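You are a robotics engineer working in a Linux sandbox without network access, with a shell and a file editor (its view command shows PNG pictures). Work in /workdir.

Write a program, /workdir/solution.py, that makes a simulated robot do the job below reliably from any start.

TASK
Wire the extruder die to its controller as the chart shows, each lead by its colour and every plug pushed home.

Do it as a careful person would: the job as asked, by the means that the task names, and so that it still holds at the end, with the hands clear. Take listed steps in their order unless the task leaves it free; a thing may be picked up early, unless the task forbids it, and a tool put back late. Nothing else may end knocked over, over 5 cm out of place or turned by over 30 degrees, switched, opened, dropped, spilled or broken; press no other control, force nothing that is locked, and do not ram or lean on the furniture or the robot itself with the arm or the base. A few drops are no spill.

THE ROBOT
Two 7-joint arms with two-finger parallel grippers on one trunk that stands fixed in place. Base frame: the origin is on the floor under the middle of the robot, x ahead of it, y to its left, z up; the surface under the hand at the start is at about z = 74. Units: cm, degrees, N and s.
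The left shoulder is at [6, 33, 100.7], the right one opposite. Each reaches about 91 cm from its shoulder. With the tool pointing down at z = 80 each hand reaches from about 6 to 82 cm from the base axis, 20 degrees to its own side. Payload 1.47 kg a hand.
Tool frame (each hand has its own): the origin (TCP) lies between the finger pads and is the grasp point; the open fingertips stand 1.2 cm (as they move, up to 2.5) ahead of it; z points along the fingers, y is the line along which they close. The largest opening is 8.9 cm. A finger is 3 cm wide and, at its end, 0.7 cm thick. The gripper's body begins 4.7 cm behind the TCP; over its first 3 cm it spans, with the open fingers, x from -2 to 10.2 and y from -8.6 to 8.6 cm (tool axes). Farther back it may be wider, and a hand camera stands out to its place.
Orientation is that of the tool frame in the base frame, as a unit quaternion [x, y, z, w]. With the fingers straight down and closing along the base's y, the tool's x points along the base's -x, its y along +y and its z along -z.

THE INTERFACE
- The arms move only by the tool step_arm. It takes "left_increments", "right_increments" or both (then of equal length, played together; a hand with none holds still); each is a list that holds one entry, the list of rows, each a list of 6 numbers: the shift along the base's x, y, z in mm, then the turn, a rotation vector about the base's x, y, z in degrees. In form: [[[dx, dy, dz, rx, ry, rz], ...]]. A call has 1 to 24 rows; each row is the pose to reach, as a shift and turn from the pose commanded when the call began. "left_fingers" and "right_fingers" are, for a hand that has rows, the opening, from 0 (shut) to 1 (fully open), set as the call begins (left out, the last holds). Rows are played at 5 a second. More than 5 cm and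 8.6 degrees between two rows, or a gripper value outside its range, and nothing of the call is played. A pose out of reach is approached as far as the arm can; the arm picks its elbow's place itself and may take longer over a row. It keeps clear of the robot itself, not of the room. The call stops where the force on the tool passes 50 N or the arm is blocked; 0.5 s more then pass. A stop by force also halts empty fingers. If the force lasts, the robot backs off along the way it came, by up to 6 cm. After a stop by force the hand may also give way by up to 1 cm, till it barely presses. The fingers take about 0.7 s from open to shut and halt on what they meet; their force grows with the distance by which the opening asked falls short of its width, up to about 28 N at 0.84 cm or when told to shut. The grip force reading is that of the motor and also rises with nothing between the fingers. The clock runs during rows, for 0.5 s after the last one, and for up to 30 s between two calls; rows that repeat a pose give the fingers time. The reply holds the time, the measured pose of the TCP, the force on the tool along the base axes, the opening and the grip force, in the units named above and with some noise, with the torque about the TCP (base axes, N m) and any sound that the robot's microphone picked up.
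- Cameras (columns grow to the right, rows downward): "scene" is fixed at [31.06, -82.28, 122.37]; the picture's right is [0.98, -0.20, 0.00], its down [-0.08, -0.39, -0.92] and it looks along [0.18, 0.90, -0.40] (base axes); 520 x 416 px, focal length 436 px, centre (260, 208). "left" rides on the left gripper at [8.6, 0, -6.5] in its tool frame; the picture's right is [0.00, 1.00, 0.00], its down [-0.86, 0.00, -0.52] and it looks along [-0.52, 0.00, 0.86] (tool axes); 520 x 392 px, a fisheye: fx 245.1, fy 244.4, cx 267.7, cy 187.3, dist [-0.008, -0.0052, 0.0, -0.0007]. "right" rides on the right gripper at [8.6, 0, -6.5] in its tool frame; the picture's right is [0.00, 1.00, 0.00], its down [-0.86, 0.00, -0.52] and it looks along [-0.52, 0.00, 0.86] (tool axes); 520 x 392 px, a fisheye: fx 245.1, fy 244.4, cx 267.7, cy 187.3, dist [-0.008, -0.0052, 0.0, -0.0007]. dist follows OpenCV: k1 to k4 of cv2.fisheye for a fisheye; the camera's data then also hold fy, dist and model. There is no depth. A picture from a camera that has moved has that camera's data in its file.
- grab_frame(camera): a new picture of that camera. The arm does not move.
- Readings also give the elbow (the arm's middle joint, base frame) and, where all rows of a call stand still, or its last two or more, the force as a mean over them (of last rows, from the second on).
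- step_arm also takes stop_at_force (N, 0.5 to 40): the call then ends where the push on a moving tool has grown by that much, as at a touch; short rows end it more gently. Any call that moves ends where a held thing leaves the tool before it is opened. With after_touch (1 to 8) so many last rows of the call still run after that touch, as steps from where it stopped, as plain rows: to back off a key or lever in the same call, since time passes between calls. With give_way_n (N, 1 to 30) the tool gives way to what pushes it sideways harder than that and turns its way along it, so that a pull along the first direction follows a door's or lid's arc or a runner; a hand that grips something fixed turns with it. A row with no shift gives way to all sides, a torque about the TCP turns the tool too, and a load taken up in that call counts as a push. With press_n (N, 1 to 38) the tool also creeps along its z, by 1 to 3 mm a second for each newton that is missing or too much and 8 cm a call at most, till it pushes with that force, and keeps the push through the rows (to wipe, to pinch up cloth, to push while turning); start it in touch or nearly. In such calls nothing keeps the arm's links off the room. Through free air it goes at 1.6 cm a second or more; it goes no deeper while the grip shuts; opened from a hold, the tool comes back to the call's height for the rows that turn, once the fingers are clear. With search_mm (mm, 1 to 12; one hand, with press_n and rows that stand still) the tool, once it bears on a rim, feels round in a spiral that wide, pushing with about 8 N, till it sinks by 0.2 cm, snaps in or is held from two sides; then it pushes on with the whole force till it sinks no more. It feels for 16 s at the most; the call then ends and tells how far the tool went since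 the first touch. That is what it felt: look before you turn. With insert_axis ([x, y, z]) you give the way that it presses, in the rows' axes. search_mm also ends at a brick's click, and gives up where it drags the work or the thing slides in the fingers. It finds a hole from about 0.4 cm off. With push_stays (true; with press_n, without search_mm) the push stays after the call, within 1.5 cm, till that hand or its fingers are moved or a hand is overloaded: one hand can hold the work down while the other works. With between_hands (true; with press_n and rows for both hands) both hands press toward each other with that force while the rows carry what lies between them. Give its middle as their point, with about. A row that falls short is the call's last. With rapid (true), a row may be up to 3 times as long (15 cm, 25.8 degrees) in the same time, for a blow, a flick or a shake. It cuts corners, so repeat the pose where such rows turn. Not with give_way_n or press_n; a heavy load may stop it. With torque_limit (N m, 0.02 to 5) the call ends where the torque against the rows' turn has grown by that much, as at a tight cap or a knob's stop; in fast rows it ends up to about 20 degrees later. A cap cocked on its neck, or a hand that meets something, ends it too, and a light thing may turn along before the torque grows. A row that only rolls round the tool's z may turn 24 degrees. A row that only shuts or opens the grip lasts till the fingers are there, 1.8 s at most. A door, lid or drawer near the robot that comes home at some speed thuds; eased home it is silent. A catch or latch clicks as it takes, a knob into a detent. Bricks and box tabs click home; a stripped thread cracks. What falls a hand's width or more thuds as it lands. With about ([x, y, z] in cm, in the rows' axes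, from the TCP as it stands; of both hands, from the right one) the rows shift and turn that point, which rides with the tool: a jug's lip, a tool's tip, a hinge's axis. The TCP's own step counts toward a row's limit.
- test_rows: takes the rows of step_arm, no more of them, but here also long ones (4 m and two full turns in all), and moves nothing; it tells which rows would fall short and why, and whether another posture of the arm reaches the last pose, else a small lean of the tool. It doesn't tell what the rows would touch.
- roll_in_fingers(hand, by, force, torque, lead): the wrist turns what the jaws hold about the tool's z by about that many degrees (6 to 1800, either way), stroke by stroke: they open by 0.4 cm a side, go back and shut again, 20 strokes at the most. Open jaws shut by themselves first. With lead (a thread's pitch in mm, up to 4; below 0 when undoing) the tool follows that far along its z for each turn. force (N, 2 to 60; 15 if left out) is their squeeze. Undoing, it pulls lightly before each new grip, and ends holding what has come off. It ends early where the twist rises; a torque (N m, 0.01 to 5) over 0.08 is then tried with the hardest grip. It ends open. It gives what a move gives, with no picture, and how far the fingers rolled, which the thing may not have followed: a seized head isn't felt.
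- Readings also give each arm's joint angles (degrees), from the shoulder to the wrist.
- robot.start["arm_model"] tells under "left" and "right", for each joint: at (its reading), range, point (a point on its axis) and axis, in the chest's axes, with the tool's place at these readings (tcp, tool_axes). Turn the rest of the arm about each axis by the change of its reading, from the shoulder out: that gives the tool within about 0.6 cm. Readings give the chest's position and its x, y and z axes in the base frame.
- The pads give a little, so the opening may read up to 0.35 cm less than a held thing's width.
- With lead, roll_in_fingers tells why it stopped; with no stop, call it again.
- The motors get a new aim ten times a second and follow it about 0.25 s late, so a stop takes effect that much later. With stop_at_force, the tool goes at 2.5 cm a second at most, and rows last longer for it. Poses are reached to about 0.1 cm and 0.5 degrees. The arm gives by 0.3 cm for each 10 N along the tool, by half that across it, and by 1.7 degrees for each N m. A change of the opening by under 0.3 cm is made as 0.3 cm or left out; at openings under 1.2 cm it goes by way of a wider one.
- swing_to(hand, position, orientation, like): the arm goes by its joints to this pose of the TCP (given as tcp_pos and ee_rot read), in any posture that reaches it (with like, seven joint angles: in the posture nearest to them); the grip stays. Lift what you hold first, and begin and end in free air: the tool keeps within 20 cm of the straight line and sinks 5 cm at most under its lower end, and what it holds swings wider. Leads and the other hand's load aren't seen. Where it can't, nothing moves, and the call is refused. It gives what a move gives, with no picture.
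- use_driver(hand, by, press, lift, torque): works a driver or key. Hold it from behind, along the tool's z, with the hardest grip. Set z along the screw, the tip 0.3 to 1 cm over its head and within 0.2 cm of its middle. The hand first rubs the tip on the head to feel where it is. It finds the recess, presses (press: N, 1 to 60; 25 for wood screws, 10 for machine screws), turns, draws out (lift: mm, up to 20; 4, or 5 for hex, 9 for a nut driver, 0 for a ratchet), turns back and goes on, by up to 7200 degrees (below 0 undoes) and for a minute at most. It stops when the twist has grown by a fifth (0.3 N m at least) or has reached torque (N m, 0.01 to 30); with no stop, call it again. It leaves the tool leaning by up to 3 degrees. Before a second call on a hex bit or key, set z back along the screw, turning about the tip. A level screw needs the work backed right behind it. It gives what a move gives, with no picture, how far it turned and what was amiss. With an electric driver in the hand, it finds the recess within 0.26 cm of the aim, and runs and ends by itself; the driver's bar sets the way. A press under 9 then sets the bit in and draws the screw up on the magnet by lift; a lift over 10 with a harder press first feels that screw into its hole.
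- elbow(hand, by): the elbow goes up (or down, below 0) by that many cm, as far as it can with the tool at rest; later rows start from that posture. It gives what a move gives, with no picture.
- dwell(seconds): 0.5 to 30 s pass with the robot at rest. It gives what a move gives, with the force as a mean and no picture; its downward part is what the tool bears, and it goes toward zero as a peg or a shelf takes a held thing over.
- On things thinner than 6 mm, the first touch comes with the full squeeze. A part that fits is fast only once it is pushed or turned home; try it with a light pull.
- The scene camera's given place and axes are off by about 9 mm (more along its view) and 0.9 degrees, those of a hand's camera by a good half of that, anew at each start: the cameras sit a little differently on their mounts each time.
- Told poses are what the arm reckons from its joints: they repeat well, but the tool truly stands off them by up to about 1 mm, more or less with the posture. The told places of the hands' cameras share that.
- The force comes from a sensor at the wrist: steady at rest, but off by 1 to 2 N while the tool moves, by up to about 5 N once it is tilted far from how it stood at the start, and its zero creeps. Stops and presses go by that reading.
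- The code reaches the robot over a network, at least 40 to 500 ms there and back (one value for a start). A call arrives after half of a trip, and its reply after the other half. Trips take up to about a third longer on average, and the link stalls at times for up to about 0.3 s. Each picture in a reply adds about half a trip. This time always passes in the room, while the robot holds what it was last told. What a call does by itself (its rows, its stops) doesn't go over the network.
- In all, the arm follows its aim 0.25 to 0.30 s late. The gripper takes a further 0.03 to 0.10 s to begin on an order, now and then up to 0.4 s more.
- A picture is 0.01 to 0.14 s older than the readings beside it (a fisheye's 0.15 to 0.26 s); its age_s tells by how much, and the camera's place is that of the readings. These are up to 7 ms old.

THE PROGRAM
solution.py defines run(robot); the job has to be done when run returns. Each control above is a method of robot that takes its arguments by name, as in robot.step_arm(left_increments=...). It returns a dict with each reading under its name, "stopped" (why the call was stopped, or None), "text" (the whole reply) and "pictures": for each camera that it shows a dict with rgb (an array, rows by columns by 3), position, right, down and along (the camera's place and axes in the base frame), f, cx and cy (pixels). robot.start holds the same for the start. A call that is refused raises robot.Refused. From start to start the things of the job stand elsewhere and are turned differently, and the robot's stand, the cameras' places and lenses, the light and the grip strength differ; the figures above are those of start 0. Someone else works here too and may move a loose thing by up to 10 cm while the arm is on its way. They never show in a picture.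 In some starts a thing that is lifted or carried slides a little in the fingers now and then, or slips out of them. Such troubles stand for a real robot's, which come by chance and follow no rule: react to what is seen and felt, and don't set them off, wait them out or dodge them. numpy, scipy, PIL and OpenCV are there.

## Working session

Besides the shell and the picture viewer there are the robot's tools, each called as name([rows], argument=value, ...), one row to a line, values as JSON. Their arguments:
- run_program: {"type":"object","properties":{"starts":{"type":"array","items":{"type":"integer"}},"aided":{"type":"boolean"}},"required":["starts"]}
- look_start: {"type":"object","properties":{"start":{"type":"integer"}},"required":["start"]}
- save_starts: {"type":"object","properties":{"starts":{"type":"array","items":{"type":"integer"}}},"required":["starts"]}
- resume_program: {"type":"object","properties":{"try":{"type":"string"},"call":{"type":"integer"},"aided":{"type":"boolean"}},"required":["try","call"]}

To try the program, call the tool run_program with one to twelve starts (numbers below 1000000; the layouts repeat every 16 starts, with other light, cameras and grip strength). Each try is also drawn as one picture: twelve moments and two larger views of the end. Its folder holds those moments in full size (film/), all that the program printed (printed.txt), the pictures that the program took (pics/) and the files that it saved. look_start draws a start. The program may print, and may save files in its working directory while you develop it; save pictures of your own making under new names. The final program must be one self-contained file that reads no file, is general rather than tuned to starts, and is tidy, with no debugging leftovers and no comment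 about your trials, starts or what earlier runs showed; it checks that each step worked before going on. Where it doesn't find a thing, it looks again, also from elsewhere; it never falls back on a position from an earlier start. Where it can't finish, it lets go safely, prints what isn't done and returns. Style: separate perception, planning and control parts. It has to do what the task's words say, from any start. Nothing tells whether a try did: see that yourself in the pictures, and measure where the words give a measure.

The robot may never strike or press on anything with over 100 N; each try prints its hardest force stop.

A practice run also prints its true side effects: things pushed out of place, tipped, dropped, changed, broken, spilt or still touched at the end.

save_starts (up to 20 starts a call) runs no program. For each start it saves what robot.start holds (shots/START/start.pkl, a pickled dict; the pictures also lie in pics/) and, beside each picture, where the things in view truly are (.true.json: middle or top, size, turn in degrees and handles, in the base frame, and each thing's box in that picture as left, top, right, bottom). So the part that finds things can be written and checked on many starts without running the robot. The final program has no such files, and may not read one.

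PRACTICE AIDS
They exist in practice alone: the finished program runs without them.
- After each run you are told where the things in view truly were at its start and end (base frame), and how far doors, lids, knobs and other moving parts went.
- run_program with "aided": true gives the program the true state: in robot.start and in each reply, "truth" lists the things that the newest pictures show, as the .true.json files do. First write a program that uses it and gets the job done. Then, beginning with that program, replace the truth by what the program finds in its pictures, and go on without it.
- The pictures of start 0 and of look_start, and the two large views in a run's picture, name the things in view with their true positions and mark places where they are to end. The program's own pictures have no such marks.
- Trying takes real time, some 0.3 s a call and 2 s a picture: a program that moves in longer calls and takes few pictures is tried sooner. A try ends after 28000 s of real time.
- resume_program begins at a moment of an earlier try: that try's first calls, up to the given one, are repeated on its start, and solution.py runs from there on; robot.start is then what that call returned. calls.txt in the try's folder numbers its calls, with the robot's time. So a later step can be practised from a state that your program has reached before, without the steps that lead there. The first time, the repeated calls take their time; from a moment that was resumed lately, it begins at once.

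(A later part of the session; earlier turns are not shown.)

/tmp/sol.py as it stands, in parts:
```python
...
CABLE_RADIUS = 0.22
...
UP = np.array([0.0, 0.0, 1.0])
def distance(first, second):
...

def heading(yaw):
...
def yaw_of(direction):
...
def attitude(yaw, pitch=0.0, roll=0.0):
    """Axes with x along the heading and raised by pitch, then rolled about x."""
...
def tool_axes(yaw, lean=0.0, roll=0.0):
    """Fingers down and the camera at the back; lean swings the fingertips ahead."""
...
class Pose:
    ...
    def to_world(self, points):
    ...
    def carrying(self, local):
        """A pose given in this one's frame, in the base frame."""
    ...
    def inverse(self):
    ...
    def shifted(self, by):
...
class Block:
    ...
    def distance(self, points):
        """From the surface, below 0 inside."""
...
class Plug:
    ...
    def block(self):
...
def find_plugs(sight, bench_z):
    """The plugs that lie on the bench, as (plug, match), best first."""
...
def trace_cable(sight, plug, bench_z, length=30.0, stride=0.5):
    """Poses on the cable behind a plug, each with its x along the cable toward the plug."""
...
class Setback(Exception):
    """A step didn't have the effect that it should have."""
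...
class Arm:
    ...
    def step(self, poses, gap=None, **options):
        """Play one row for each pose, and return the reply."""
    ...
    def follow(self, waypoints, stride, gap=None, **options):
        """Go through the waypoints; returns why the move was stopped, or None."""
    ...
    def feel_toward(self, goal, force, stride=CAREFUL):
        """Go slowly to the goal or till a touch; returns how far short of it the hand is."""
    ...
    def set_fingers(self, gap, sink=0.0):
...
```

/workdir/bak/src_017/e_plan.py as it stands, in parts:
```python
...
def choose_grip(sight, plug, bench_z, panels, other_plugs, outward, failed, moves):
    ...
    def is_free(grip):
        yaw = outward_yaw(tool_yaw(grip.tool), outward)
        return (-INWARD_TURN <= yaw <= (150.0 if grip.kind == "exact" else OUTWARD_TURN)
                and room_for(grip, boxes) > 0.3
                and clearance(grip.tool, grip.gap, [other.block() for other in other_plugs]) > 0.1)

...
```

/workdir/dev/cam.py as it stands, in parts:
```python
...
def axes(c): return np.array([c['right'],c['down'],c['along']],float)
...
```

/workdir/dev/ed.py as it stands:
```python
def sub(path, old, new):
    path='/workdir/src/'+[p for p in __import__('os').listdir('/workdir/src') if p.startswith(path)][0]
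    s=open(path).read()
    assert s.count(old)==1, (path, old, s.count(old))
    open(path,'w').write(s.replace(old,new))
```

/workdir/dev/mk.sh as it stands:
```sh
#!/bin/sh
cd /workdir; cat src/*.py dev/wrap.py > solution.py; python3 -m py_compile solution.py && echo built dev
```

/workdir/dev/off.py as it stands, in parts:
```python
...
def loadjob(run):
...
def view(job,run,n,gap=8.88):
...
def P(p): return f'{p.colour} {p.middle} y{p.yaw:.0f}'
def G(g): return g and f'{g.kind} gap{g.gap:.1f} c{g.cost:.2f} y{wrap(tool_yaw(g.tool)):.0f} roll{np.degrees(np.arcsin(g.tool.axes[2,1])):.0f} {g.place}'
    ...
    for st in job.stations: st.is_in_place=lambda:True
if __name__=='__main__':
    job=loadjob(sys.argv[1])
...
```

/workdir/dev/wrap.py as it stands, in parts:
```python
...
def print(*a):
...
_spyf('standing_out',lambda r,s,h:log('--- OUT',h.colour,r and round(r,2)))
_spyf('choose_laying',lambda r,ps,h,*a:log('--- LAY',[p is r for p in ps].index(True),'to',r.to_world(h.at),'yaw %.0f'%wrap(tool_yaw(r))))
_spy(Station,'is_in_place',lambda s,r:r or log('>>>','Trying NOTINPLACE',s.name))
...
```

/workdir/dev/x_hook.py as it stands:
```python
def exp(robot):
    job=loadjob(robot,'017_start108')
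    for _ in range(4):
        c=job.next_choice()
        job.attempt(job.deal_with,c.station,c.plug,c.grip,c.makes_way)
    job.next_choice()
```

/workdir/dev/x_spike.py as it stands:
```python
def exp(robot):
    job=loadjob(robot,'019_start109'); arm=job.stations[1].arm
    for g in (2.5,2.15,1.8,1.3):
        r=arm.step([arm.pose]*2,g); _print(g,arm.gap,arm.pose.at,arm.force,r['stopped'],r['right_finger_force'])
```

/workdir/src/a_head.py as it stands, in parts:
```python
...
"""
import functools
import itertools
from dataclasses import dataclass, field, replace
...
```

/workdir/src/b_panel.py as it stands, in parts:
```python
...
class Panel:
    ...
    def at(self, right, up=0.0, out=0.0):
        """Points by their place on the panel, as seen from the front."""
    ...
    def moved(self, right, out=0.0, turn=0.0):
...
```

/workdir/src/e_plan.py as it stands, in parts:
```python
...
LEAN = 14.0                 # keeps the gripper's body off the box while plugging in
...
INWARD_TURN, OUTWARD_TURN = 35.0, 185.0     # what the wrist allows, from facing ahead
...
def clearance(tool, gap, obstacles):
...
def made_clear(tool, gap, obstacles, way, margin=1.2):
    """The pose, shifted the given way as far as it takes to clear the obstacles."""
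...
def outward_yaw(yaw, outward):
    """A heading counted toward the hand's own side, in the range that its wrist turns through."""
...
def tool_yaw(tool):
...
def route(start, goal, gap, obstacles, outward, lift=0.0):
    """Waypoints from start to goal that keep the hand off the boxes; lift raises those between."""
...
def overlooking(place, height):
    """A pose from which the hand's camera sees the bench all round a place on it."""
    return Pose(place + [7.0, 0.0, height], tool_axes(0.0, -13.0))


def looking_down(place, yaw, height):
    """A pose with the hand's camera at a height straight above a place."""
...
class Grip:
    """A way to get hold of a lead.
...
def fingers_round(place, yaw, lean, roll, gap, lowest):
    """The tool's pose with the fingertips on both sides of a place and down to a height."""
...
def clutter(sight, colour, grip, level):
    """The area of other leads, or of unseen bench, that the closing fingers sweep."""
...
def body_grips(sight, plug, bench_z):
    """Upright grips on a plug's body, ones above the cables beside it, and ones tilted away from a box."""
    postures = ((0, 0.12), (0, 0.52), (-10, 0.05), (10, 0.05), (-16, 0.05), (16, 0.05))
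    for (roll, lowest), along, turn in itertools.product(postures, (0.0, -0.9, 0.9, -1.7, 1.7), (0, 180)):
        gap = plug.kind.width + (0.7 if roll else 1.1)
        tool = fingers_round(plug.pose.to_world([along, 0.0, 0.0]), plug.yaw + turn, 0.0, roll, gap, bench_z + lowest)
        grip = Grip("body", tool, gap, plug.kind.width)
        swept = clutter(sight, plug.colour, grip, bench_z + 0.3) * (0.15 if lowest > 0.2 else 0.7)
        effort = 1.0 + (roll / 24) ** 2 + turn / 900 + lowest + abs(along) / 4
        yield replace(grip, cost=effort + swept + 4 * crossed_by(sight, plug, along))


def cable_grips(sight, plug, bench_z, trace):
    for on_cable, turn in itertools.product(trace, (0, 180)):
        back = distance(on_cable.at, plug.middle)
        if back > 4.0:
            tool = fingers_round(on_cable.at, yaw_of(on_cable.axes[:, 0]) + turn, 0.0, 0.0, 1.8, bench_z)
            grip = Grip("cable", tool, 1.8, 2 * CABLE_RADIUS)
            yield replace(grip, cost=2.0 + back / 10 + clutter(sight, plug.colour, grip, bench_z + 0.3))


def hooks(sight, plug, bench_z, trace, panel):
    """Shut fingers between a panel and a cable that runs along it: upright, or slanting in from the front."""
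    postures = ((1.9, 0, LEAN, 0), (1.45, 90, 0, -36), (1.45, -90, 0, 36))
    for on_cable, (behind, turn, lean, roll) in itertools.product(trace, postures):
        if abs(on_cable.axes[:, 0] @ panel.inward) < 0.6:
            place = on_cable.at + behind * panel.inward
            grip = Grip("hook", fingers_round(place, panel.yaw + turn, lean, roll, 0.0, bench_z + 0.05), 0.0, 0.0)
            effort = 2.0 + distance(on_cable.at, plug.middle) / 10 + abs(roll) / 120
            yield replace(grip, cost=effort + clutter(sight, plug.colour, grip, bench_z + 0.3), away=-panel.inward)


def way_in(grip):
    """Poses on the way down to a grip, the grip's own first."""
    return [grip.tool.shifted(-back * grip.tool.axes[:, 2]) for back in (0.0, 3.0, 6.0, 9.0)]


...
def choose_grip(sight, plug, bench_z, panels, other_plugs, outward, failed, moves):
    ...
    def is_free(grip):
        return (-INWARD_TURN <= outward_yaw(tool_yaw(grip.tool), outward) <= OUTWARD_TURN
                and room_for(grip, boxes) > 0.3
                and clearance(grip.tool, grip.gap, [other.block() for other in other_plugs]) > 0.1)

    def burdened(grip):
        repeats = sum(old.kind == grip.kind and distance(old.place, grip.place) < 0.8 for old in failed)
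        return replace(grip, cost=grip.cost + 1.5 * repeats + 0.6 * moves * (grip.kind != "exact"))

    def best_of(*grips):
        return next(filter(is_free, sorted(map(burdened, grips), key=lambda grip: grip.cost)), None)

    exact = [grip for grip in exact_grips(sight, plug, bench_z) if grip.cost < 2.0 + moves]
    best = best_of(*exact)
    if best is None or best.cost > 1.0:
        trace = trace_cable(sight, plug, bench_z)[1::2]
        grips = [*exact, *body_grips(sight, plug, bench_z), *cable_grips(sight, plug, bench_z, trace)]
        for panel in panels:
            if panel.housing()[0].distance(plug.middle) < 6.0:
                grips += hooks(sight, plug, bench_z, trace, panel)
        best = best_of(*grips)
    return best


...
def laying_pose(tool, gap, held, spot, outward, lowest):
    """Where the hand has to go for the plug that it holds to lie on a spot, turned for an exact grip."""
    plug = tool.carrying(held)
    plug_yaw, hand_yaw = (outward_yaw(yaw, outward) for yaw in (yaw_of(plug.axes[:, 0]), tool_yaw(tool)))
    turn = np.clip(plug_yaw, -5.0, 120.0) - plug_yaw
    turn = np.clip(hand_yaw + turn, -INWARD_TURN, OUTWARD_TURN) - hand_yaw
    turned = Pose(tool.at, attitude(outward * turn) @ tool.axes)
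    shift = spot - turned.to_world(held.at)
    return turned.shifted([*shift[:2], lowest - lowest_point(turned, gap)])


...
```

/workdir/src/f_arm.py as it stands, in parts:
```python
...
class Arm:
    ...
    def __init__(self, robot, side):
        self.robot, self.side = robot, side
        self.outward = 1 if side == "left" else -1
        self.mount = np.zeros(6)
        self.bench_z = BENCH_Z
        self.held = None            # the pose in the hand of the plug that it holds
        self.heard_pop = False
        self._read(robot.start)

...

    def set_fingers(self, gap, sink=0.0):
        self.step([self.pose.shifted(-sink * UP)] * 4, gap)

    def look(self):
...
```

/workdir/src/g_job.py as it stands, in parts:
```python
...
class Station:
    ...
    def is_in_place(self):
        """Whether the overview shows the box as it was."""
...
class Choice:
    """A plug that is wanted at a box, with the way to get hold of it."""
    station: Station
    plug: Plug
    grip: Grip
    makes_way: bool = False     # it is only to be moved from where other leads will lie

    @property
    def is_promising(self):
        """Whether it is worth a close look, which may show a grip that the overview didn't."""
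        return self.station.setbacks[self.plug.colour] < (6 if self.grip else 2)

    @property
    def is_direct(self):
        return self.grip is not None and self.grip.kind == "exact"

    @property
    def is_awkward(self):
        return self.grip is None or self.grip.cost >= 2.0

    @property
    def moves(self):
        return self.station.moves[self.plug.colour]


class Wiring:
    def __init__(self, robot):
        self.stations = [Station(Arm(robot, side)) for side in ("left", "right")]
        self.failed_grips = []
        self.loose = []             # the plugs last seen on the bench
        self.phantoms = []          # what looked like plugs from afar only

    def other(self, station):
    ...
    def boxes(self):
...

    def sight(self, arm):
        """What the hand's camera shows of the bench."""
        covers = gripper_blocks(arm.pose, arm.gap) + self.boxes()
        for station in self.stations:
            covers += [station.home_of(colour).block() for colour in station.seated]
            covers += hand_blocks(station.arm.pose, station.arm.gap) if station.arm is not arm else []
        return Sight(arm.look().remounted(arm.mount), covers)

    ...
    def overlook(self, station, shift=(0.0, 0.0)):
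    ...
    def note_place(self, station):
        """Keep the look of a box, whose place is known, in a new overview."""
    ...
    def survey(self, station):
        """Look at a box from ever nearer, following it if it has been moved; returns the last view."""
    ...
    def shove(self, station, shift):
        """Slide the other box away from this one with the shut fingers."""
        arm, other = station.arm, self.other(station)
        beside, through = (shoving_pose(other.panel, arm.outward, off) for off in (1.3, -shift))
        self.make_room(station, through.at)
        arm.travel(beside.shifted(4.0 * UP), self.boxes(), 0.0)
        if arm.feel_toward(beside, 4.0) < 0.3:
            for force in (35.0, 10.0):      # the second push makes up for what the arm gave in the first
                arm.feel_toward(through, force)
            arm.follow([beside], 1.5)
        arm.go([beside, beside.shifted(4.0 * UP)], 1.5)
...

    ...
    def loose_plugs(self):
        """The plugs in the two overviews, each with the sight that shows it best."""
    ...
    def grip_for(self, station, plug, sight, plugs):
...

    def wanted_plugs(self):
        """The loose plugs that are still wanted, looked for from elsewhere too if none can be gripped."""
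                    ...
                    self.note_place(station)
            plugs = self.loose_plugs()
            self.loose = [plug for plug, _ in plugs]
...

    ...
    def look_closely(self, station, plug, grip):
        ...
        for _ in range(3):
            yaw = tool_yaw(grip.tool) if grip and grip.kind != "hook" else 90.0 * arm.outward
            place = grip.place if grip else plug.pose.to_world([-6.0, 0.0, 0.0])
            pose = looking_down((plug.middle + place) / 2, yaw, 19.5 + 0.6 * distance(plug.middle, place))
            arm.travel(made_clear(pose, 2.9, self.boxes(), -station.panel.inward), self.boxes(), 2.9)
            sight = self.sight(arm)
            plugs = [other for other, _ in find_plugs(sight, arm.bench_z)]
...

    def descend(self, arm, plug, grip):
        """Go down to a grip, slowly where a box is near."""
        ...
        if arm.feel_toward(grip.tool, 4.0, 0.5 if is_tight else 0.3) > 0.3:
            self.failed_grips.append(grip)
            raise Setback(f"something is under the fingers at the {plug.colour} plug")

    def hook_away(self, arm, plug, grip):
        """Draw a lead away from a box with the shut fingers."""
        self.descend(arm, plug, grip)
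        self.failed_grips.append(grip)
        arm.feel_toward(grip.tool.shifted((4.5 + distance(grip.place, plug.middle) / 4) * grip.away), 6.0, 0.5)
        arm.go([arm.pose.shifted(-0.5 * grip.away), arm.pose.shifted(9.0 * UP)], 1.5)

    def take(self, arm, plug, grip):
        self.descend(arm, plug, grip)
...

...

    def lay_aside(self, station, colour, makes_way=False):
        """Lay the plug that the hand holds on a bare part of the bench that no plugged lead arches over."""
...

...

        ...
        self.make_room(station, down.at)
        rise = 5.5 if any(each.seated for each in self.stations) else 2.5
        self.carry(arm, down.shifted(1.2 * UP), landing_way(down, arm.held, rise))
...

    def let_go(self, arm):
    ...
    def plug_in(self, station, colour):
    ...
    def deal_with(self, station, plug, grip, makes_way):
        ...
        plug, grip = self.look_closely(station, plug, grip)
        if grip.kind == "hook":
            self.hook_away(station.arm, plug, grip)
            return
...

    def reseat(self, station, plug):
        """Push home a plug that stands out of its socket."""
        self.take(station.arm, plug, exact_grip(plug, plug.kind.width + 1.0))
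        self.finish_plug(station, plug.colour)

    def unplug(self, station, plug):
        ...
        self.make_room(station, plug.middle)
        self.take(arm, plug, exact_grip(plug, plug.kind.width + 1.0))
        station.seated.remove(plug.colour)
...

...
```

```bash
cd /workdir && sh dev/sum.sh 019_start110 019_start111 019_start124 019_start121 | sed 's/ [0-9]*:swing//g; s/Not done[^>]*//g; s/ \[[a-z]* -\?0.[01][0-9]*\]//g' | tr '\n' '|' | sed 's/|##/\n##/g'
```

```text
## 019_start110|6:swing|58 d bla 60,16 y87 OK |72 d gre 57,23 y90 OK |87 d red 49,14 y82 OK |102 c blu 60,-28 y-101 WAY lay40,-26|115 c gre 56,-28 y-89 body(c1.24 r0) lay57,-25|128 c gre 57,-24 y-88 body(c1.82 r0) lay57,-25|140 c gre 57,-24 y-86 OK |154 c red 44,-22 y-111 body(c1.82 r0) lay40,-12|167 c red 40,-12 y-118 body(c2.15 r10) lay42,-11|180 c red 42,-11 y-116 OK |195 c bla 50,-31 y-98 (nosink) OK |209 c yel 47,-26 y-118 OK |227 d yel 38,18 y130 OK |243 d blu 53,25 y109 OK |257 c blu 38,-21 y-115 OK  [blu -0.22]|END real 1400 s, clock 654, calls 280, pics 68
## 019_start111|6:swing|60 c blu 52,-8 y-101 WAY body(c2.12 r16) lay30,-4|75 d gre 46,20 y92 body(c1.98 r0) lay43,16|87 d gre 43,16 y91 OK -0.33,0.01,-0.23|105 c bla 50,-20 y-88 WAY lay28,-13|117 c gre 54,-22 y-75 hook(c2.65 r36) <121 something is under the fingers at the green plug.>|126 c gre 53,-22 y-76 hook(c2.55 r0)|135 c gre 47,-22 y-77 OK 0.22,-0.06,0.11|149 d bla 50,31 y85 body(c1.69 r0) lay45,32|161 d bla 45,32 y100 OK |175 d red 38,23 y96 OK |190 c red 42,-18 y-89 (nosink) OK |204 c bla 28,-13 y-100 (nosink) OK |219 d yel 29,23 y102 OK |234 c yel 39,-27 y-79 OK |249 c blu 32,-5 y-144 (nosink) OK |267 d blu 48,26 y97 body(c1.22 r0) lay30,14 <273 the plug slipped out of the fingers.>|279 d blu 47,26 y102 OK  [gre 0.55] OK |END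 real 1604 s, clock 718, calls 309, pics 74
## 019_start124|7:swing|61 d gre 47,34 y77 WAY body(c1.69 r0) lay32,33|73 d bla 51,35 y93 WAY hook(c2.65 r-36)|84 d bla 46,35 y97 WAY lay29,15|99 c red 39,2 y-73 OK |117 c blu 42,-6 y-93 OK |132 d blu 45,41 y72 OK |149 d red 43,46 y70 OK |162 d gre 34,32 y110 OK |176 c gre 39,-13 y-92 OK |191 d bla 27,18 y163 <199 the left hand was stopped on its way: it fell short.>|204 d bla 27,18 y164 OK |228 c bla 52,-16 y-76 body(c1.12 r0) lay46,-15|241 c bla 46,-15 y-75 OK |259 c yel 28,-17 y-88 OK |274 d yel 25,37 y78 OK |END real 1399 s, clock 726, calls 298, pics 67
## 019_start121|29:swing|59 c red 53,-5 y-92 WAY hook(c2.65 r36)|69 c bla 50,-17 y-75 WAY body(c1.45 r10) lay29,-9|81 c blu 42,-7 y-104 WAY body(c1.22 r0) lay25,4|96 c red 48,-5 y-95 OK |110 c gre 46,-18 y-86 OK |124 d gre 45,34 y84 body(c1.42 r10) <128 something is under the fingers at the green plug.>|133 d gre 45,34 y85 OK |147 d bla 52,34 y82 body(c1.87 r0) lay44,34|159 d bla 45,34 y121 OK |175 c bla 29,-9 y-91 OK  <190 Trying NOTINPLACE die>|200 d red 47,41 y90 OK |215 c yel 33,-11 y-84 OK |230 d yel 28,32 y104 OK |244 d blu 54,43 y77 OK |262 c blu 25,2 y-179 OK |END real 1325 s, clock 631, calls 288, pics 71|
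```

```bash
cd /workdir && sed -n '/^117 /,/^123 /p' runs/019_start111/log.txt | grep -v "PIC\|loose" | cut -c1-170; sed -n '/^191 /,/^200 /p' runs/019_start124/log.txt | grep -v "PIC\|loose" | cut -c1-150;  sed -n '/^124 /,/^129 /p' runs/019_start121/log.txt | grep -v "PIC\|loose" | cut -c1-170; grep -h "PANEL" runs/019_start111/log.txt | cut -c1-120; python3 dev/mont.py /tmp/m.png 2 1.2 runs/019_start111/v119r.png runs/019_start121/v126l.png
```

```text
=== NEXT ('controller', 'green [ 53.62 -21.85  74.67] y-75 p-0', 'hook gap0.0 w0.00 c2.65 y-88 roll36 [ 52.66 -18.51  76.51]', '') 
118 t215 r n15 fing=0.33 [ 50.92 -26.14  87.12] y-90 l-19.8 F-0,0,-1 g 2.89 J103,-82,-82,125,-65,78,-43
--- CLOSE green [ 53.79 -22.05  74.67] y-75 p-0 hook gap0.0 w0.00 c2.65 y-88 roll36 [ 52.85 -18.71  76.51] 
120 t219 r n10 fing=0 [ 51.94 -18.76  77.81] y-88 l-0.1 F-0,1,-1 g 0.0 J114,-73,-99,144,-126,65,-0
121 t220 r n7 stop=4 [ 52.33 -18.71  77.13] y-88 l-0.1 F-0,1,-2 g 0.0 J115,-73,-101,143,-127,64,-1 the force on the tool changed by as much
>>> Trying again: something is under the fingers at the green plug.
122 t222 r n4 fing=0.11 [ 52.33 -18.71  77.14] y-88 l-0.1 F0,1,-1 g 1.0 J115,-73,-101,143,-127,64,-1
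123 t224 r n7  [ 47.03 -18.98  84.39] y-88 l0.0 F-0,1,-1 g 1.0 J104,-69,-84,154,-113,68,-2
=== NEXT ('die', 'black [27.36 18.27 74.63] y163 p-0', 'exact gap2.6 w1.30 c0.00 y163 roll0 [28.41 17.95 76.92]', '') 
192 t457 r n4  [ 45.44 -15.76 107.14] y-0 l-12.9 F0,0,0 g 8.88 J41,1,-21,97,5,94,-160
193 t462 l n21 fing=0.33 [24.23 21.29 87.44] y148 l-18.6 F-0,-0,0 g 2.88 J84,-115,-55,181,-70,103,48
194 t464 l n3 fing=0.33 [24.22 21.3  87.44] y148 l-18.5 F-0,-0,0 g 2.88 J84,-115,-55,181,-70,103,48
195 t469 l n21  [35.45 25.74 99.43] y7 l11.9 F-0,-0,0 g 2.88 J106,-93,-43,145,-63,114,-98
196 t470 l n2  [ 36.01  26.06 100.07] y0 l15.2 F-0,-0,0 g 2.88 J107,-93,-42,146,-65,115,-105
197 swing_to left None [63.4, -42.6, -33.0, 127.0, -21.8, 90.7, -142.4]
198 t478 l n21 fing=0.33 [23.29 20.45 87.32] y149 l-16.9 F-0,0,0 g 2.88 J79,-98,-47,181,-61,88,48
199 t479 l n3 fing=0.33 [22.88 20.15 86.63] y155 l-17.9 F0,-0,0 g 2.88 J96,-116,-55,181,-73,110,64
>>> Trying again: the left hand was stopped on its way: it fell short.
200 t484 l n21 fing=1 [ 45.22  37.2  107.02] y0 l-13.0 F-0,-0,0 g 8.88 J119,-81,-49,96,-59,137,-126
=== NEXT ('die', 'green [45.46 34.3  74.62] y84 p-0', 'exact gap2.1 w1.30 c0.10 y84 roll0 [45.35 33.2  76.93]', '') 
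125 t243 l n12 fing=0.33 [46.08 39.95 85.31] y84 l-20.2 F-0,-0,1 g 2.95 J79,-50,-91,131,-36,60,-84
--- CLOSE green [45.34 34.31 74.62] y85 p0 body gap2.0 w1.30 c1.42 y85 roll10 [45.73 34.28 76.83] 
127 t246 l n7 fing=0.23 [45.92 34.22 78.38] y85 l0.2 F-0,-0,1 g 2.04 J108,-38,-108,131,-46,58,-63
128 t248 l n7 stop=4 [45.86 34.22 77.11] y85 l0.2 F-1,-0,2 g 2.04 J110,-40,-110,131,-48,57,-62 the force on the tool changed by as much
>>> Trying again: something is under the fingers at the green plug.
129 t250 l n4 fing=0.33 [45.85 34.22 77.16] y85 l0.4 F-1,-0,2 g 2.92 J110,-40,-110,131,-48,57,-62
--- PANEL Panel(middle=array([58.42, 17.45, 78.92]), yaw=np.float64(-8.778022014315608)) [-0.07 -0.19  0.25 -0.3  -0.08 
--- PANEL Panel(middle=array([ 56.55, -14.15,  78.97]), yaw=np.float64(2.1138358316842067)) [ 0.22  0.82 -0.   -0.03  0.
```

View /tmp/m.png

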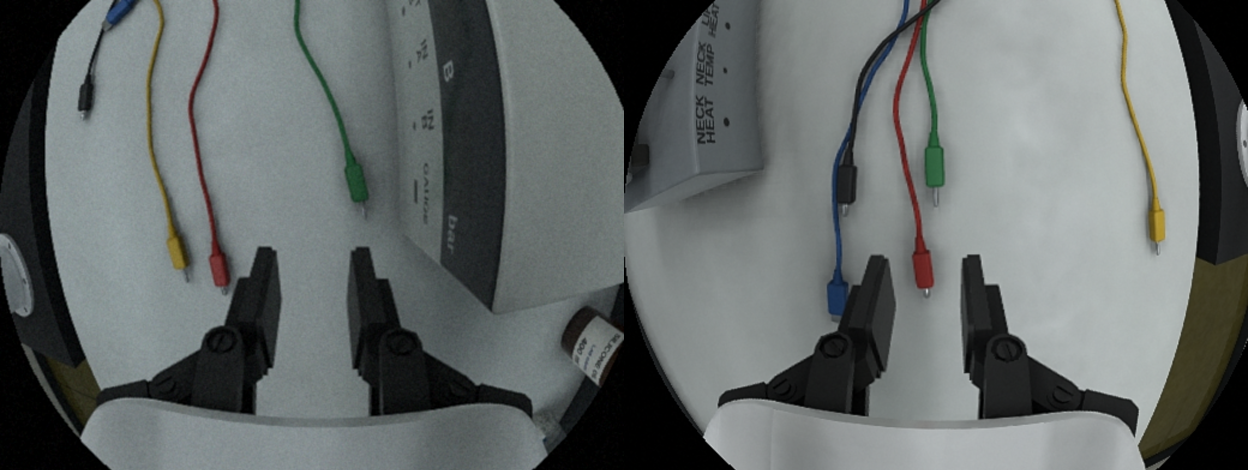

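```bash
cd /workdir/dev && cat > /tmp/e2.py <<'EOT'
from ed import sub
def between(prefix,a,b,new):
    import os
    path='/workdir/src/'+[p for p in os.listdir('/workdir/src') if p.startswith(prefix)][0]
    s=open(path).read(); i=s.index(a); j=s.index(b,i); open(path,'w').write(s[:i]+new+s[j:])
sub('g','''            for force in (35.0, 10.0):      # the second push makes up for what the arm gave in the first
                arm.feel_toward(through, force)
''','''            for _ in range(2):      # the second push makes up for what the arm gave in the first
                arm.feel_toward(through, 35.0)
''')
sub('e','(0, 0.52), (-10','(0, 0.58), (-10')
sub('e','(0.15 if lowest > 0.2 else 0.7)','(0.3 if lowest > 0.2 else 1.0)')
between('e','def cable_grips(','def way_in(','''def cable_grips(sight, plug, bench_z, trace):
    for on_cable, turn in itertools.product(trace, (0, 180)):
        tool = fingers_round(on_cable.at, yaw_of(on_cable.axes[:, 0]) + turn, 0.0, 0.0, 1.8, bench_z)
        grip = Grip("cable", tool, 1.8, 2 * CABLE_RADIUS)
        effort = 2.0 + distance(on_cable.at, plug.middle) / 10
        yield replace(grip, cost=effort + 1.5 * clutter(sight, plug.colour, grip, bench_z + 0.3))


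def hooks(sight, plug, bench_z, trace, panel):
    """Shut fingers between a panel and a cable that runs along it: upright, or slanting in from the front."""
    for on_cable in trace:
        slant = abs(on_cable.axes[:, 0] @ panel.inward)
        for behind, turn, lean, roll in (1.9, 0, LEAN, 0), (1.45 + slant, 90, 0, -36), (1.45 + slant, -90, 0, 36):
            place = on_cable.at + behind * panel.inward
            grip = Grip("hook", fingers_round(place, panel.yaw + turn, lean, roll, 0.0, bench_z + 0.05), 0.0, 0.0)
            effort = 2.0 + distance(on_cable.at, plug.middle) / 10 + abs(roll) / 120 + slant
            if slant < 0.6 and clearance(grip.tool, 0.0, [plug.block()]) > 0.3:
                yield replace(grip, cost=effort + clutter(sight, None, grip, bench_z + 0.3), away=-panel.inward)


''')
sub('e','''        trace = trace_cable(sight, plug, bench_z)[1::2]
''','''        trace = trace_cable(sight, plug, bench_z)[3::2]
''')
sub('e','''        return (-INWARD_TURN <= outward_yaw(tool_yaw(grip.tool), outward) <= OUTWARD_TURN
''','''        yaw = outward_yaw(tool_yaw(grip.tool), outward)
        return (-INWARD_TURN <= yaw <= (150.0 if grip.kind == "exact" else OUTWARD_TURN)
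''')
sub('e','''        repeats = sum(old.kind == grip.kind and distance(old.place, grip.place) < 0.8 for old in failed)
''','''        nearby = 2.5 if grip.kind in ("cable", "hook") else 0.8
        repeats = sum(old.kind == grip.kind and distance(old.place, grip.place) < nearby for old in failed)
''')
sub('e','np.clip(plug_yaw, -5.0, 120.0)','np.clip(plug_yaw, 30.0, 110.0)')
sub('e','''    return Pose(place + [7.0, 0.0, height], tool_axes(0.0, -13.0))''','''    return Pose(np.array([min(place[0] + 7.0, 57.0), place[1], place[2] + height]), tool_axes(0.0, -13.0))''')
sub('e','''    @property
    def place(self):''','''    @property
    def is_awkward(self):
        return self.cost >= 2.0

    @property
    def place(self):''')
sub('g','self.grip is None or self.grip.cost >= 2.0','self.grip is None or self.grip.is_awkward')
sub('f','''    def set_fingers(self, gap, sink=0.0):
        self.step([self.pose.shifted(-sink * UP)] * 4, gap)
''','''    def set_fingers(self, gap):
        self.step([self.pose] * 4, gap)

    def pinch(self, width):
        """Shut the fingers by small steps, which can't snatch at a cable, till they hold something.

        Tilted fingers sink as far as the lower one rises on its way to the given width.
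        """
        asked, sink = self.gap, (self.gap - width) / 2 * abs(self.pose.axes[2, 1])
        while asked > 0.0 and self.gap < asked + 0.55:
            asked = max(0.0, asked - 0.42)
            self.step([self.pose.shifted(-sink * UP)] * 2, asked)
            sink = 0.0
''')
sub('f','''        self.heard_pop = False
        self._read''','''        self.pull_limit = {}        # options that keep it from tugging at other leads with that plug
        self.heard_pop = False
        self._read''')
sub('g','''            yaw = tool_yaw(grip.tool) if grip and grip.kind != "hook" else 90.0 * arm.outward
            place = grip.place if grip else plug.pose.to_world([-6.0, 0.0, 0.0])
            pose = looking_down((plug.middle + place) / 2, yaw, 19.5 + 0.6 * distance(plug.middle, place))
''','''            place = grip.place if grip else plug.pose.to_world([-6.0, 0.0, 0.0])
            height = 19.5 + 0.6 * distance(plug.middle, place)
            pose = looking_down((plug.middle + place) / 2, 90.0 * arm.outward, height)
''')
sub('g','''            self.failed_grips.append(grip)
            raise Setback(f"something is under''','''            raise Setback(f"something is under''')
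between('g','    def take(','    def lay_aside(','''    def take(self, station, plug, grip):
        """Close the fingers on a lead, and make sure that they hold it and nothing else."""
        arm = station.arm
        self.descend(arm, plug, grip)
        if grip.cost < 0.5:
            arm.set_fingers(0.0)
        else:
            arm.pinch(grip.width)
        tolerance = 0.15 if grip.kind == "exact" else 0.3 + 0.15 * station.setbacks[plug.colour]
        if abs(arm.gap - grip.width) > tolerance or arm.gap < 0.15:
            raise Setback(f"the fingers closed to {arm.gap:.2f} cm at the {plug.colour} plug")
        arm.pull_limit = {"stop_at_force": 4.0} if grip.is_awkward and self.any_seated() else {}
        arm.held = arm.pose.inverse().carrying(plug.pose)
        if grip.kind == "exact":
            arm.held = Pose(arm.held.at * [1, 0, 1], arm.pose.axes.T @ attitude(tool_yaw(arm.pose)))

    def carry(self, arm, goal, approach):
        """Lift what the hand holds and bring it down to the goal from a way off it, or else put it back."""
        def way(first, last):
            return route(first, last, width, self.boxes(), arm.outward)

        start, width = arm.pose, arm.gap
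        over = made_clear(goal.shifted(approach), width, self.boxes(), -heading(0.0), 0.3)
        lifted = start.shifted(-max(2.5, over.at[2] - start.at[2]) * start.axes[:, 2])
        stopped = arm.follow([lifted, *way(lifted, over), goal], arm.CARRYING, **arm.pull_limit)
        if arm.gap < width - 0.25:
            arm.held = None
            raise Setback("the plug slipped out of the fingers")
        if stopped:
            arm.follow(way(arm.pose, start.shifted(max(0.0, arm.pose.at[2] - start.at[2]) * UP)), arm.CARRYING)
            arm.feel_toward(start, 3.0, 0.5)
            self.let_go(arm)
            raise Setback(f"the {arm.side} hand was stopped with the plug: {stopped}")

''')
sub('g','rise = 5.5 if any(each.seated for each in self.stations) else 2.5','rise = 5.5 if self.any_seated() else 2.5')
sub('g','''    def sight(self, arm):''','''    def any_seated(self):
        return any(station.seated for station in self.stations)

    def sight(self, arm):''')
between('g','''        if grip.kind == "hook":
            self.hook_away''','    def reseat(','''        self.tried_grips.append(grip)
        if grip.kind == "hook":
            self.hook_away(station.arm, plug, grip)
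            return
        self.take(station, plug, grip)
        if grip.kind == "exact" and not makes_way:
            self.plug_in(station, plug.colour)
        else:
            self.lay_aside(station, plug.colour, makes_way)
        self.tried_grips.pop()

''')
sub('g','''        self.descend(arm, plug, grip)
        self.failed_grips.append(grip)
''','''        self.descend(arm, plug, grip)
''')
sub('g','self.take(station.arm, plug, exact_grip','self.take(station, plug, exact_grip')
sub('g','self.take(arm, plug, exact_grip','self.take(station, plug, exact_grip')
s=open('/workdir/src/g_job.py').read().replace('self.failed_grips = []','self.tried_grips = []       # those that are not to be tried again if there are others').replace('self.failed_grips','self.tried_grips'); open('/workdir/src/g_job.py','w').write(s)
between('g','    def wanted_plugs(','            plugs = self.loose_plugs()','''    def look_round(self, shift):
        """Take new overviews; those from the usual place also show whether the boxes have been moved."""
        for station in self.stations:
            if any(shift):
                with contextlib.suppress(Setback):
                    self.overlook(station, shift)
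                continue
            self.overlook(station)
            if not station.is_in_place():
                self.survey(station)
                self.note_place(station)

    def wanted_plugs(self):
        """The loose plugs that are still wanted, looked for from elsewhere too if none can be gripped."""
        for shift in ((0, 0), (-12, 4), (8, 14), (0, -14), (-4, 24)):
            self.look_round(shift)
''')
sub('a','import functools\n','import contextlib\nimport functools\n')
EOT
PYTHONPATH=/workdir/dev python3 /tmp/e2.py && python3 off.py 019_start109 v084l v085r | cut -c1-110 && python3 off.py 017_start108 v058l v061r | grep black; cat > t_close.py <<'EOT'
from off import *
def close(run,n,colour,seated=((),())):
    job=loadjob(run); st=job.stations['lr'.index(n[-1])]
    for s,x in zip(job.stations,seated): s.seated=list(x)
    v=view(job,run,n,2.9); st.arm.mount=np.zeros(6); st.arm.look=lambda:v
    o=job.other(st).arm; o.pose=o.pose.shifted([0,60*o.outward,0])
    sight=job.sight(st.arm); plugs=[p for p,_ in find_plugs(sight,st.arm.bench_z)]
    for p in plugs:
        if p.colour==colour: print(run,n,P(p),G(job.grip_for(st,p,sight,plugs)))
if __name__=='__main__':
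    close('019_start109','v087r','blue'); close('019_start109','v352l','red'); close('019_start111','v119r','green'); close('017_start108','v063l','black'); close('019_start121','v126l','green')
EOT
python3 t_close.py
```

```text
die red [46.69 24.9  74.53] y103 exact gap2.6 c0.00 y103 roll0 [46.81 24.41 74.41]
die black [33.61 19.26 74.53] y105 exact gap2.6 c0.00 y105 roll0 [33.73 18.77 74.41]
die green [42.16 25.03 74.53] y83 exact gap2.6 c0.00 y83 roll0 [42.1  24.54 74.41]
die yellow [36.47 33.97 74.53] y96 exact gap2.6 c0.00 y96 roll0 [36.52 33.48 74.41]
die blue [54.71 46.11 74.53] y94 exact gap2.9 c0.00 y94 roll0 [54.75 45.61 74.41]
controller red [ 57.91 -25.23  74.6 ] y-70 exact gap2.6 c0.00 y-70 roll0 [ 57.74 -24.76  74.48]
controller black [ 53.62 -24.78  74.6 ] y-93 exact gap2.6 c0.00 y-93 roll0 [ 53.64 -24.28  74.48]
controller green [ 49.65 -23.51  74.6 ] y-91 exact gap2.6 c0.00 y-91 roll0 [ 49.66 -23.01  74.48]
controller yellow [ 40.88 -17.68  74.6 ] y-86 exact gap2.6 c0.00 y-86 roll0 [ 40.85 -17.18  74.48]
controller blue [51.7  -5.34 74.6 ] y-86 body gap2.7 c2.32 y-86 roll0 [51.77 -6.23 74.58]
2.5s
-> controller blue [51.7  -5.34 74.6 ] y-86 body gap2.7 c2.32 y-86 roll0 [51.77 -6.23 74.58] False
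die black [50.61 34.87 74.63] y93 hook gap0.0 c2.88 y88 roll-36 [52.29 30.38 74.5 ]
controller black [ 52.24 -16.88  74.64] y-88 body gap2.0 c1.22 y-88 roll10 [ 52.28 -16.88  74.38]
019_start109 v087r blue [51.67 -5.52 74.6 ] y-87 body gap2.7 c2.65 y-87 roll0 [51.67 -5.52 74.58]
019_start109 v352l red [62.7  41.85 74.53] y-63 cable gap1.8 c2.75 y126 roll0 [59.03 48.31 73.93]
019_start111 v119r green [ 53.79 -22.05  74.67] y-75 hook gap0.0 c3.02 y-88 roll36 [ 54.27 -17.69  74.55]
017_start108 v063l black [50.65 35.22 74.63] y92 hook gap0.0 c2.86 y88 roll-36 [52.27 30.72 74.5 ]
019_start121 v126l green [45.34 34.31 74.62] y85 body gap2.0 c1.50 y85 roll10 [45.21 33.42 74.37]
```

```bash
cd /workdir && sed -i "s/^_spyf('choose_laying'/_spy(Arm,'pinch',lambda s,r,w:log('--- PINCH',s.gap,w))\n_spyf('choose_laying'/" dev/wrap.py && sh dev/mk.sh; mkdir -p bak/src_022 && cp src/*.py bak/src_022/; nproc
```

```text
built dev
2
```

run_program(starts=[125,133,114,115,116,119])

```text
start 125: the program ran to its end; ended at 1319 s after 589 calls; force stops 0; side effects: dw black die plug on the floor; dw black control plug on the floor; picture: runs/022_start125/film.png
truly, at the start (base frame, cm): yellow lead middle [38.8, 8.4, 74.2]; yellow plug middle [36.7, 34.6, 74.6], turned 5.0 degrees; yellow plug middle [40.9, -17.9, 74.6], turned -175.0 degrees; red lead middle [51.3, -0.3, 74.4]; red plug middle [46.7, 25.2, 74.6], turned 13.0 degrees; red plug middle [57.9, -25.3, 74.6], turned -158.0 degrees; blue lead middle [56.2, 20.1, 74.3]; blue plug middle [55.2, 46.1, 74.6], turned 3.0 degrees; blue plug middle [57.5, -5.9, 75.0], turned -175.0 degrees; green lead middle [51.9, 2.4, 74.2]; green plug middle [53.3, 28.7, 74.6], turned -3.0 degrees; green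 plug middle [49.7, -23.7, 74.6], turned 178.0 degrees; black lead middle [57.1, 0.3, 74.2]; black plug middle [60.4, 26.0, 74.6], turned -7.0 degrees; black plug middle [53.6, -25.2, 74.6], turned -180.0 degrees
truly, at the end (base frame, cm): yellow lead middle [52.0, 9.3, 76.2]; yellow plug middle [63.8, 23.8, 78.9], turned -96.0 degrees; yellow plug middle [64.4, -3.6, 78.9], turned -101.0 degrees; red lead middle [51.9, 17.6, 75.3]; red plug middle [65.0, 35.7, 78.9], turned -96.0 degrees; red plug middle [50.7, -6.5, 74.7], turned -179.0 degrees; blue lead middle [46.8, 6.4, 76.0]; blue plug middle [38.8, 14.9, 74.9], turned -17.0 degrees; blue plug middle [62.5, -11.1, 78.9], turned -111.0 degrees; green lead middle [45.8, 7.7, 75.3]; green plug middle [40.5, 31.0, 74.6], turned -16.0 degrees; green plug middle [63.6, -7.6, 78.9], turned -101.0 degrees; heater controller middle [72.0, -5.1, 81.2], turned -101.0 degrees; extruder die middle [71.9, 26.9, 85.7], turned -97.0 degrees; wiring chart middle [93.5, -6.5, 93.2], turned -88.0 degrees
Not done: the black lead isn't plugged into the die on the l
Not done: the green lead isn't plugged into the die on the l
Not done: the blue lead isn't plugged into the die on the le
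Not done: the red lead isn't plugged into the controller on 
Not done: the black lead isn't plugged into the controller o

start 133: the program ran to its end; ended at 333 s after 205 calls; force stops 0; side effects: none; picture: runs/022_start133/film.png
truly, at the start (base frame, cm): yellow lead middle [34.3, -0.1, 74.2]; yellow plug middle [37.8, 26.0, 74.6], turned -8.0 degrees; yellow plug middle [30.7, -26.2, 74.6], turned 172.0 degrees; red lead middle [41.8, -5.2, 74.2]; red plug middle [43.8, 20.8, 74.6], turned -4.0 degrees; red plug middle [39.9, -31.2, 74.6], turned 176.0 degrees; blue lead middle [48.7, 1.3, 74.4]; blue plug middle [46.6, 26.9, 74.6], turned 2.0 degrees; blue plug middle [50.8, -24.3, 74.6], turned -178.0 degrees; green lead middle [49.5, -4.8, 74.3]; green plug middle [51.5, 20.6, 74.6], turned -9.0 degrees; green plug middle [45.7, -29.8, 74.6], turned 168.0 degrees; black lead middle [53.9, -5.7, 74.2]; black plug middle [54.8, 20.3, 74.6], turned -2.0 degrees; black plug middle [53.1, -31.8, 74.6], turned 178.0 degrees; extruder die middle [68.0, 14.5, 85.7], turned -69.0 degrees
truly, at the end (base frame, cm): yellow lead middle [34.3, -0.1, 74.2]; yellow plug middle [37.8, 26.0, 74.6], turned -8.0 degrees; yellow plug middle [30.7, -26.2, 74.6], turned 172.0 degrees; red lead middle [41.8, -5.2, 74.2]; red plug middle [43.8, 20.8, 74.6], turned -4.0 degrees; red plug middle [39.9, -31.2, 74.6], turned 176.0 degrees; blue lead middle [48.7, 1.3, 74.4]; blue plug middle [46.6, 26.9, 74.6], turned 2.0 degrees; blue plug middle [50.8, -24.3, 74.6], turned -178.0 degrees; green lead middle [49.5, -4.8, 74.3]; green plug middle [51.5, 20.6, 74.6], turned -9.0 degrees; green plug middle [45.7, -29.8, 74.6], turned 168.0 degrees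; black lead middle [53.9, -5.7, 74.2]; black plug middle [54.8, 20.3, 74.6], turned -2.0 degrees; black plug middle [53.1, -31.8, 74.6], turned 178.0 degrees; extruder die middle [68.0, 14.5, 85.7], turned -69.0 degrees
Stopping: there is no room for the hand at the blue socket o
Not done: the red lead isn't plugged into the die on the lef
Not done: the black lead isn't plugged into the die on the l
Not done: the green lead isn't plugged into the die on the l
Not done: the yellow lead isn't plugged into the die on the 
Not done: the blue lead isn't plugged into the die on the le
Not done: the red lead isn't plugged into the controller on 
Not done: the black lead isn't plugged into the controller o
Not done: the green lead isn't plugged into the controller o
Not done: the yellow lead isn't plugged into the controller 
Not done: the blue lead isn't plugged into the controller on

start 114: the program ran to its end; ended at 712 s after 295 calls; force stops 0; side effects: none; picture: runs/022_start114/film.png
truly, at the start (base frame, cm): yellow lead middle [36.1, 13.1, 74.2]; yellow plug middle [33.7, 39.2, 74.6], turned 5.0 degrees; yellow plug middle [38.6, -13.0, 74.6], turned -177.0 degrees; red lead middle [40.8, 20.2, 74.3]; red plug middle [45.8, 45.3, 74.6], turned -10.0 degrees; red plug middle [36.3, -4.7, 74.6], turned 179.0 degrees; blue lead middle [54.0, 12.4, 74.5]; blue plug middle [50.7, 38.7, 74.6], turned 12.0 degrees; blue plug middle [61.9, -12.1, 74.6], turned -169.0 degrees; green lead middle [61.2, 26.1, 74.3]; green plug middle [64.7, 52.1, 74.6], turned -8.0 degrees; green plug middle [55.3, 0.8, 74.6], turned 171.0 degrees; black lead middle [59.2, 24.0, 74.2]; black plug middle [58.5, 49.8, 74.6], turned -1.0 degrees; black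 plug middle [58.9, -1.9, 74.6], turned 165.0 degrees
truly, at the end (base frame, cm): yellow lead middle [52.5, 20.8, 76.2]; yellow plug middle [64.2, 32.9, 78.9], turned -97.0 degrees; yellow plug middle [65.3, 6.2, 78.9], turned -97.0 degrees; red lead middle [54.9, 28.2, 76.9]; red plug middle [65.6, 44.8, 78.9], turned -97.0 degrees; red plug middle [65.6, 10.2, 78.9], turned -97.0 degrees; blue lead middle [52.7, 13.3, 76.0]; blue plug middle [63.4, 28.9, 78.8], turned -96.0 degrees; blue plug middle [64.1, -1.6, 78.9], turned -97.0 degrees; green lead middle [56.2, 22.2, 76.0]; green plug middle [65.3, 40.8, 78.9], turned -97.0 degrees; green plug middle [64.8, 2.3, 78.9], turned -98.0 degrees; black lead middle [53.1, 26.8, 75.9]; black plug middle [64.6, 36.9, 78.9], turned -97.0 degrees; black plug middle [66.1, 14.2, 78.9], turned -97.0 degrees; heater controller middle [73.0, 5.3, 81.2], turned -97.0 degrees

start 115: the program ran to its end; ended at 514 s after 228 calls; force stops 0; side effects: none; picture: runs/022_start115/film.png
truly, at the start (base frame, cm): yellow lead middle [33.1, -2.7, 74.2]; yellow plug middle [28.2, 23.1, 74.6], turned 11.0 degrees; yellow plug middle [37.9, -28.6, 74.6], turned -169.0 degrees; red lead middle [42.3, 9.3, 74.2]; red plug middle [42.2, 35.4, 74.6], turned 0.0 degrees; red plug middle [42.4, -16.8, 74.6], turned -180.0 degrees; blue lead middle [46.7, 0.9, 74.2]; blue plug middle [45.5, 27.0, 74.6], turned 3.0 degrees; blue plug middle [48.1, -25.1, 74.6], turned -177.0 degrees; green lead middle [51.4, 4.7, 74.3]; green plug middle [50.7, 30.8, 74.6], turned 1.0 degrees; green plug middle [52.3, -21.2, 74.6], turned -177.0 degrees; black lead middle [54.0, 13.8, 74.3]; black plug middle [54.2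, 39.3, 74.6], turned -2.0 degrees; black plug middle [53.1, -11.6, 74.6], turned -178.0 degrees; extruder die middle [69.2, 25.9, 85.7], turned -104.0 degrees
truly, at the end (base frame, cm): yellow lead middle [48.0, 9.4, 76.1]; yellow plug middle [60.7, 23.9, 78.9], turned -104.0 degrees; yellow plug middle [57.3, -7.1, 78.9], turned -88.0 degrees; red lead middle [51.2, 17.0, 77.0]; red plug middle [63.4, 35.5, 78.9], turned -103.0 degrees; red plug middle [56.9, -3.1, 78.9], turned -88.0 degrees; blue lead middle [49.0, 3.3, 76.0]; blue plug middle [59.5, 20.0, 78.9], turned -103.0 degrees; blue plug middle [57.6, -15.0, 78.9], turned -88.0 degrees; green lead middle [53.9, 10.9, 77.1]; green plug middle [62.6, 31.6, 78.9], turned -103.0 degrees; green plug middle [57.6, -11.0, 78.9], turned -88.0 degrees; black lead middle [49.3, 17.3, 76.3]; black plug middle [61.5, 27.8, 78.9], turned -104.0 degrees; black plug middle [56.9, 0.9, 78.9], turned -87.0 degrees; heater controller middle [65.2, -6.7, 81.2], turned -87.0 degrees

start 116: the program ran to its end; ended at 809 s after 316 calls; force stops 0; side effects: none; picture: runs/022_start116/film.png
truly, at the start (base frame, cm): yellow lead middle [38.7, -5.5, 74.2]; yellow plug middle [43.0, 20.5, 74.6], turned -9.0 degrees; yellow plug middle [34.4, -31.4, 74.6], turned 171.0 degrees; red lead middle [42.7, 5.4, 74.3]; red plug middle [39.2, 31.3, 74.6], turned 8.0 degrees; red plug middle [46.1, -20.4, 74.6], turned -173.0 degrees; blue lead middle [54.2, -3.3, 74.4]; blue plug middle [50.2, 22.4, 74.6], turned 10.0 degrees; blue plug middle [59.1, -29.0, 74.6], turned -170.0 degrees; green lead middle [53.1, -6.0, 74.2]; green plug middle [55.6, 20.2, 74.6], turned -5.0 degrees; green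 plug middle [50.6, -32.2, 74.6], turned 174.0 degrees; black lead middle [57.6, 6.2, 74.2]; black plug middle [56.7, 32.3, 74.6], turned 6.0 degrees; black plug middle [57.9, -19.9, 74.6], turned -179.0 degrees
truly, at the end (base frame, cm): yellow lead middle [50.4, -3.5, 76.0]; yellow plug middle [62.7, 9.6, 78.9], turned -90.0 degrees; yellow plug middle [62.5, -15.7, 78.9], turned -85.0 degrees; red lead middle [51.2, 4.1, 76.4]; red plug middle [62.6, 21.6, 78.9], turned -89.0 degrees; red plug middle [61.9, -11.7, 78.9], turned -86.0 degrees; blue lead middle [52.3, -6.2, 76.3]; blue plug middle [62.5, 5.6, 78.9], turned -90.0 degrees; blue plug middle [62.9, -23.6, 78.9], turned -86.0 degrees; green lead middle [53.2, -1.6, 76.3]; green plug middle [62.8, 17.6, 78.9], turned -90.0 degrees; green plug middle [62.8, -19.6, 78.9], turned -86.0 degrees; black lead middle [51.6, 4.5, 76.2]; black plug middle [62.5, 13.6, 78.9], turned -90.0 degrees; black plug middle [61.6, -7.7, 79.0], turned -85.0 degrees; heater controller middle [70.2, -15.0, 81.2], turned -85.0 degrees

start 119: the program ran to its end; ended at 568 s after 266 calls; force stops 0; side effects: none; picture: runs/022_start119/film.png
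truly, at the start (base frame, cm): yellow lead middle [39.9, -7.2, 74.2]; yellow plug middle [38.4, 19.0, 74.6], turned 3.0 degrees; yellow plug middle [41.5, -33.5, 74.6], turned -177.0 degrees; red lead middle [47.4, 1.2, 74.2]; red plug middle [47.0, 27.3, 74.6], turned 1.0 degrees; red plug middle [47.9, -24.9, 74.6], turned -179.0 degrees; blue lead middle [51.1, -0.1, 74.2]; blue plug middle [50.3, 25.9, 74.6], turned 2.0 degrees; blue plug middle [52.1, -26.1, 74.6], turned -178.0 degrees; green lead middle [57.2, 6.7, 74.2]; green plug middle [57.0, 33.0, 74.6], turned 1.0 degrees; green plug middle [57.5, -19.6, 74.6], turned -179.0 degrees; black lead middle [60.3, -0.8, 74.2]; black plug middle [60.8, 25.3, 74.6], turned -1.0 degrees; black plug middle [60.0, -26.9, 74.6], turned 179.0 degrees
truly, at the end (base frame, cm): yellow lead middle [51.8, 5.5, 76.3]; yellow plug middle [63.5, 18.1, 78.9], turned -96.0 degrees; yellow plug middle [64.8, -8.7, 78.9], turned -94.0 degrees; red lead middle [54.1, 12.8, 76.5]; red plug middle [64.3, 30.0, 78.9], turned -94.0 degrees; red plug middle [64.9, -4.7, 78.9], turned -94.0 degrees; blue lead middle [52.3, -0.4, 76.0]; blue plug middle [62.8, 14.1, 78.9], turned -95.0 degrees; blue plug middle [64.0, -16.6, 78.9], turned -94.0 degrees; green lead middle [54.9, 7.1, 76.2]; green plug middle [64.2, 26.0, 78.9], turned -95.0 degrees; green plug middle [64.5, -12.6, 78.9], turned -95.0 degrees; black lead middle [53.9, 8.7, 76.0]; black plug middle [63.6, 22.1, 78.9], turned -95.0 degrees; black plug middle [65.2, -0.7, 78.9], turned -93.0 degrees; heater controller middle [72.5, -9.3, 81.2], turned -94.0 degrees
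```

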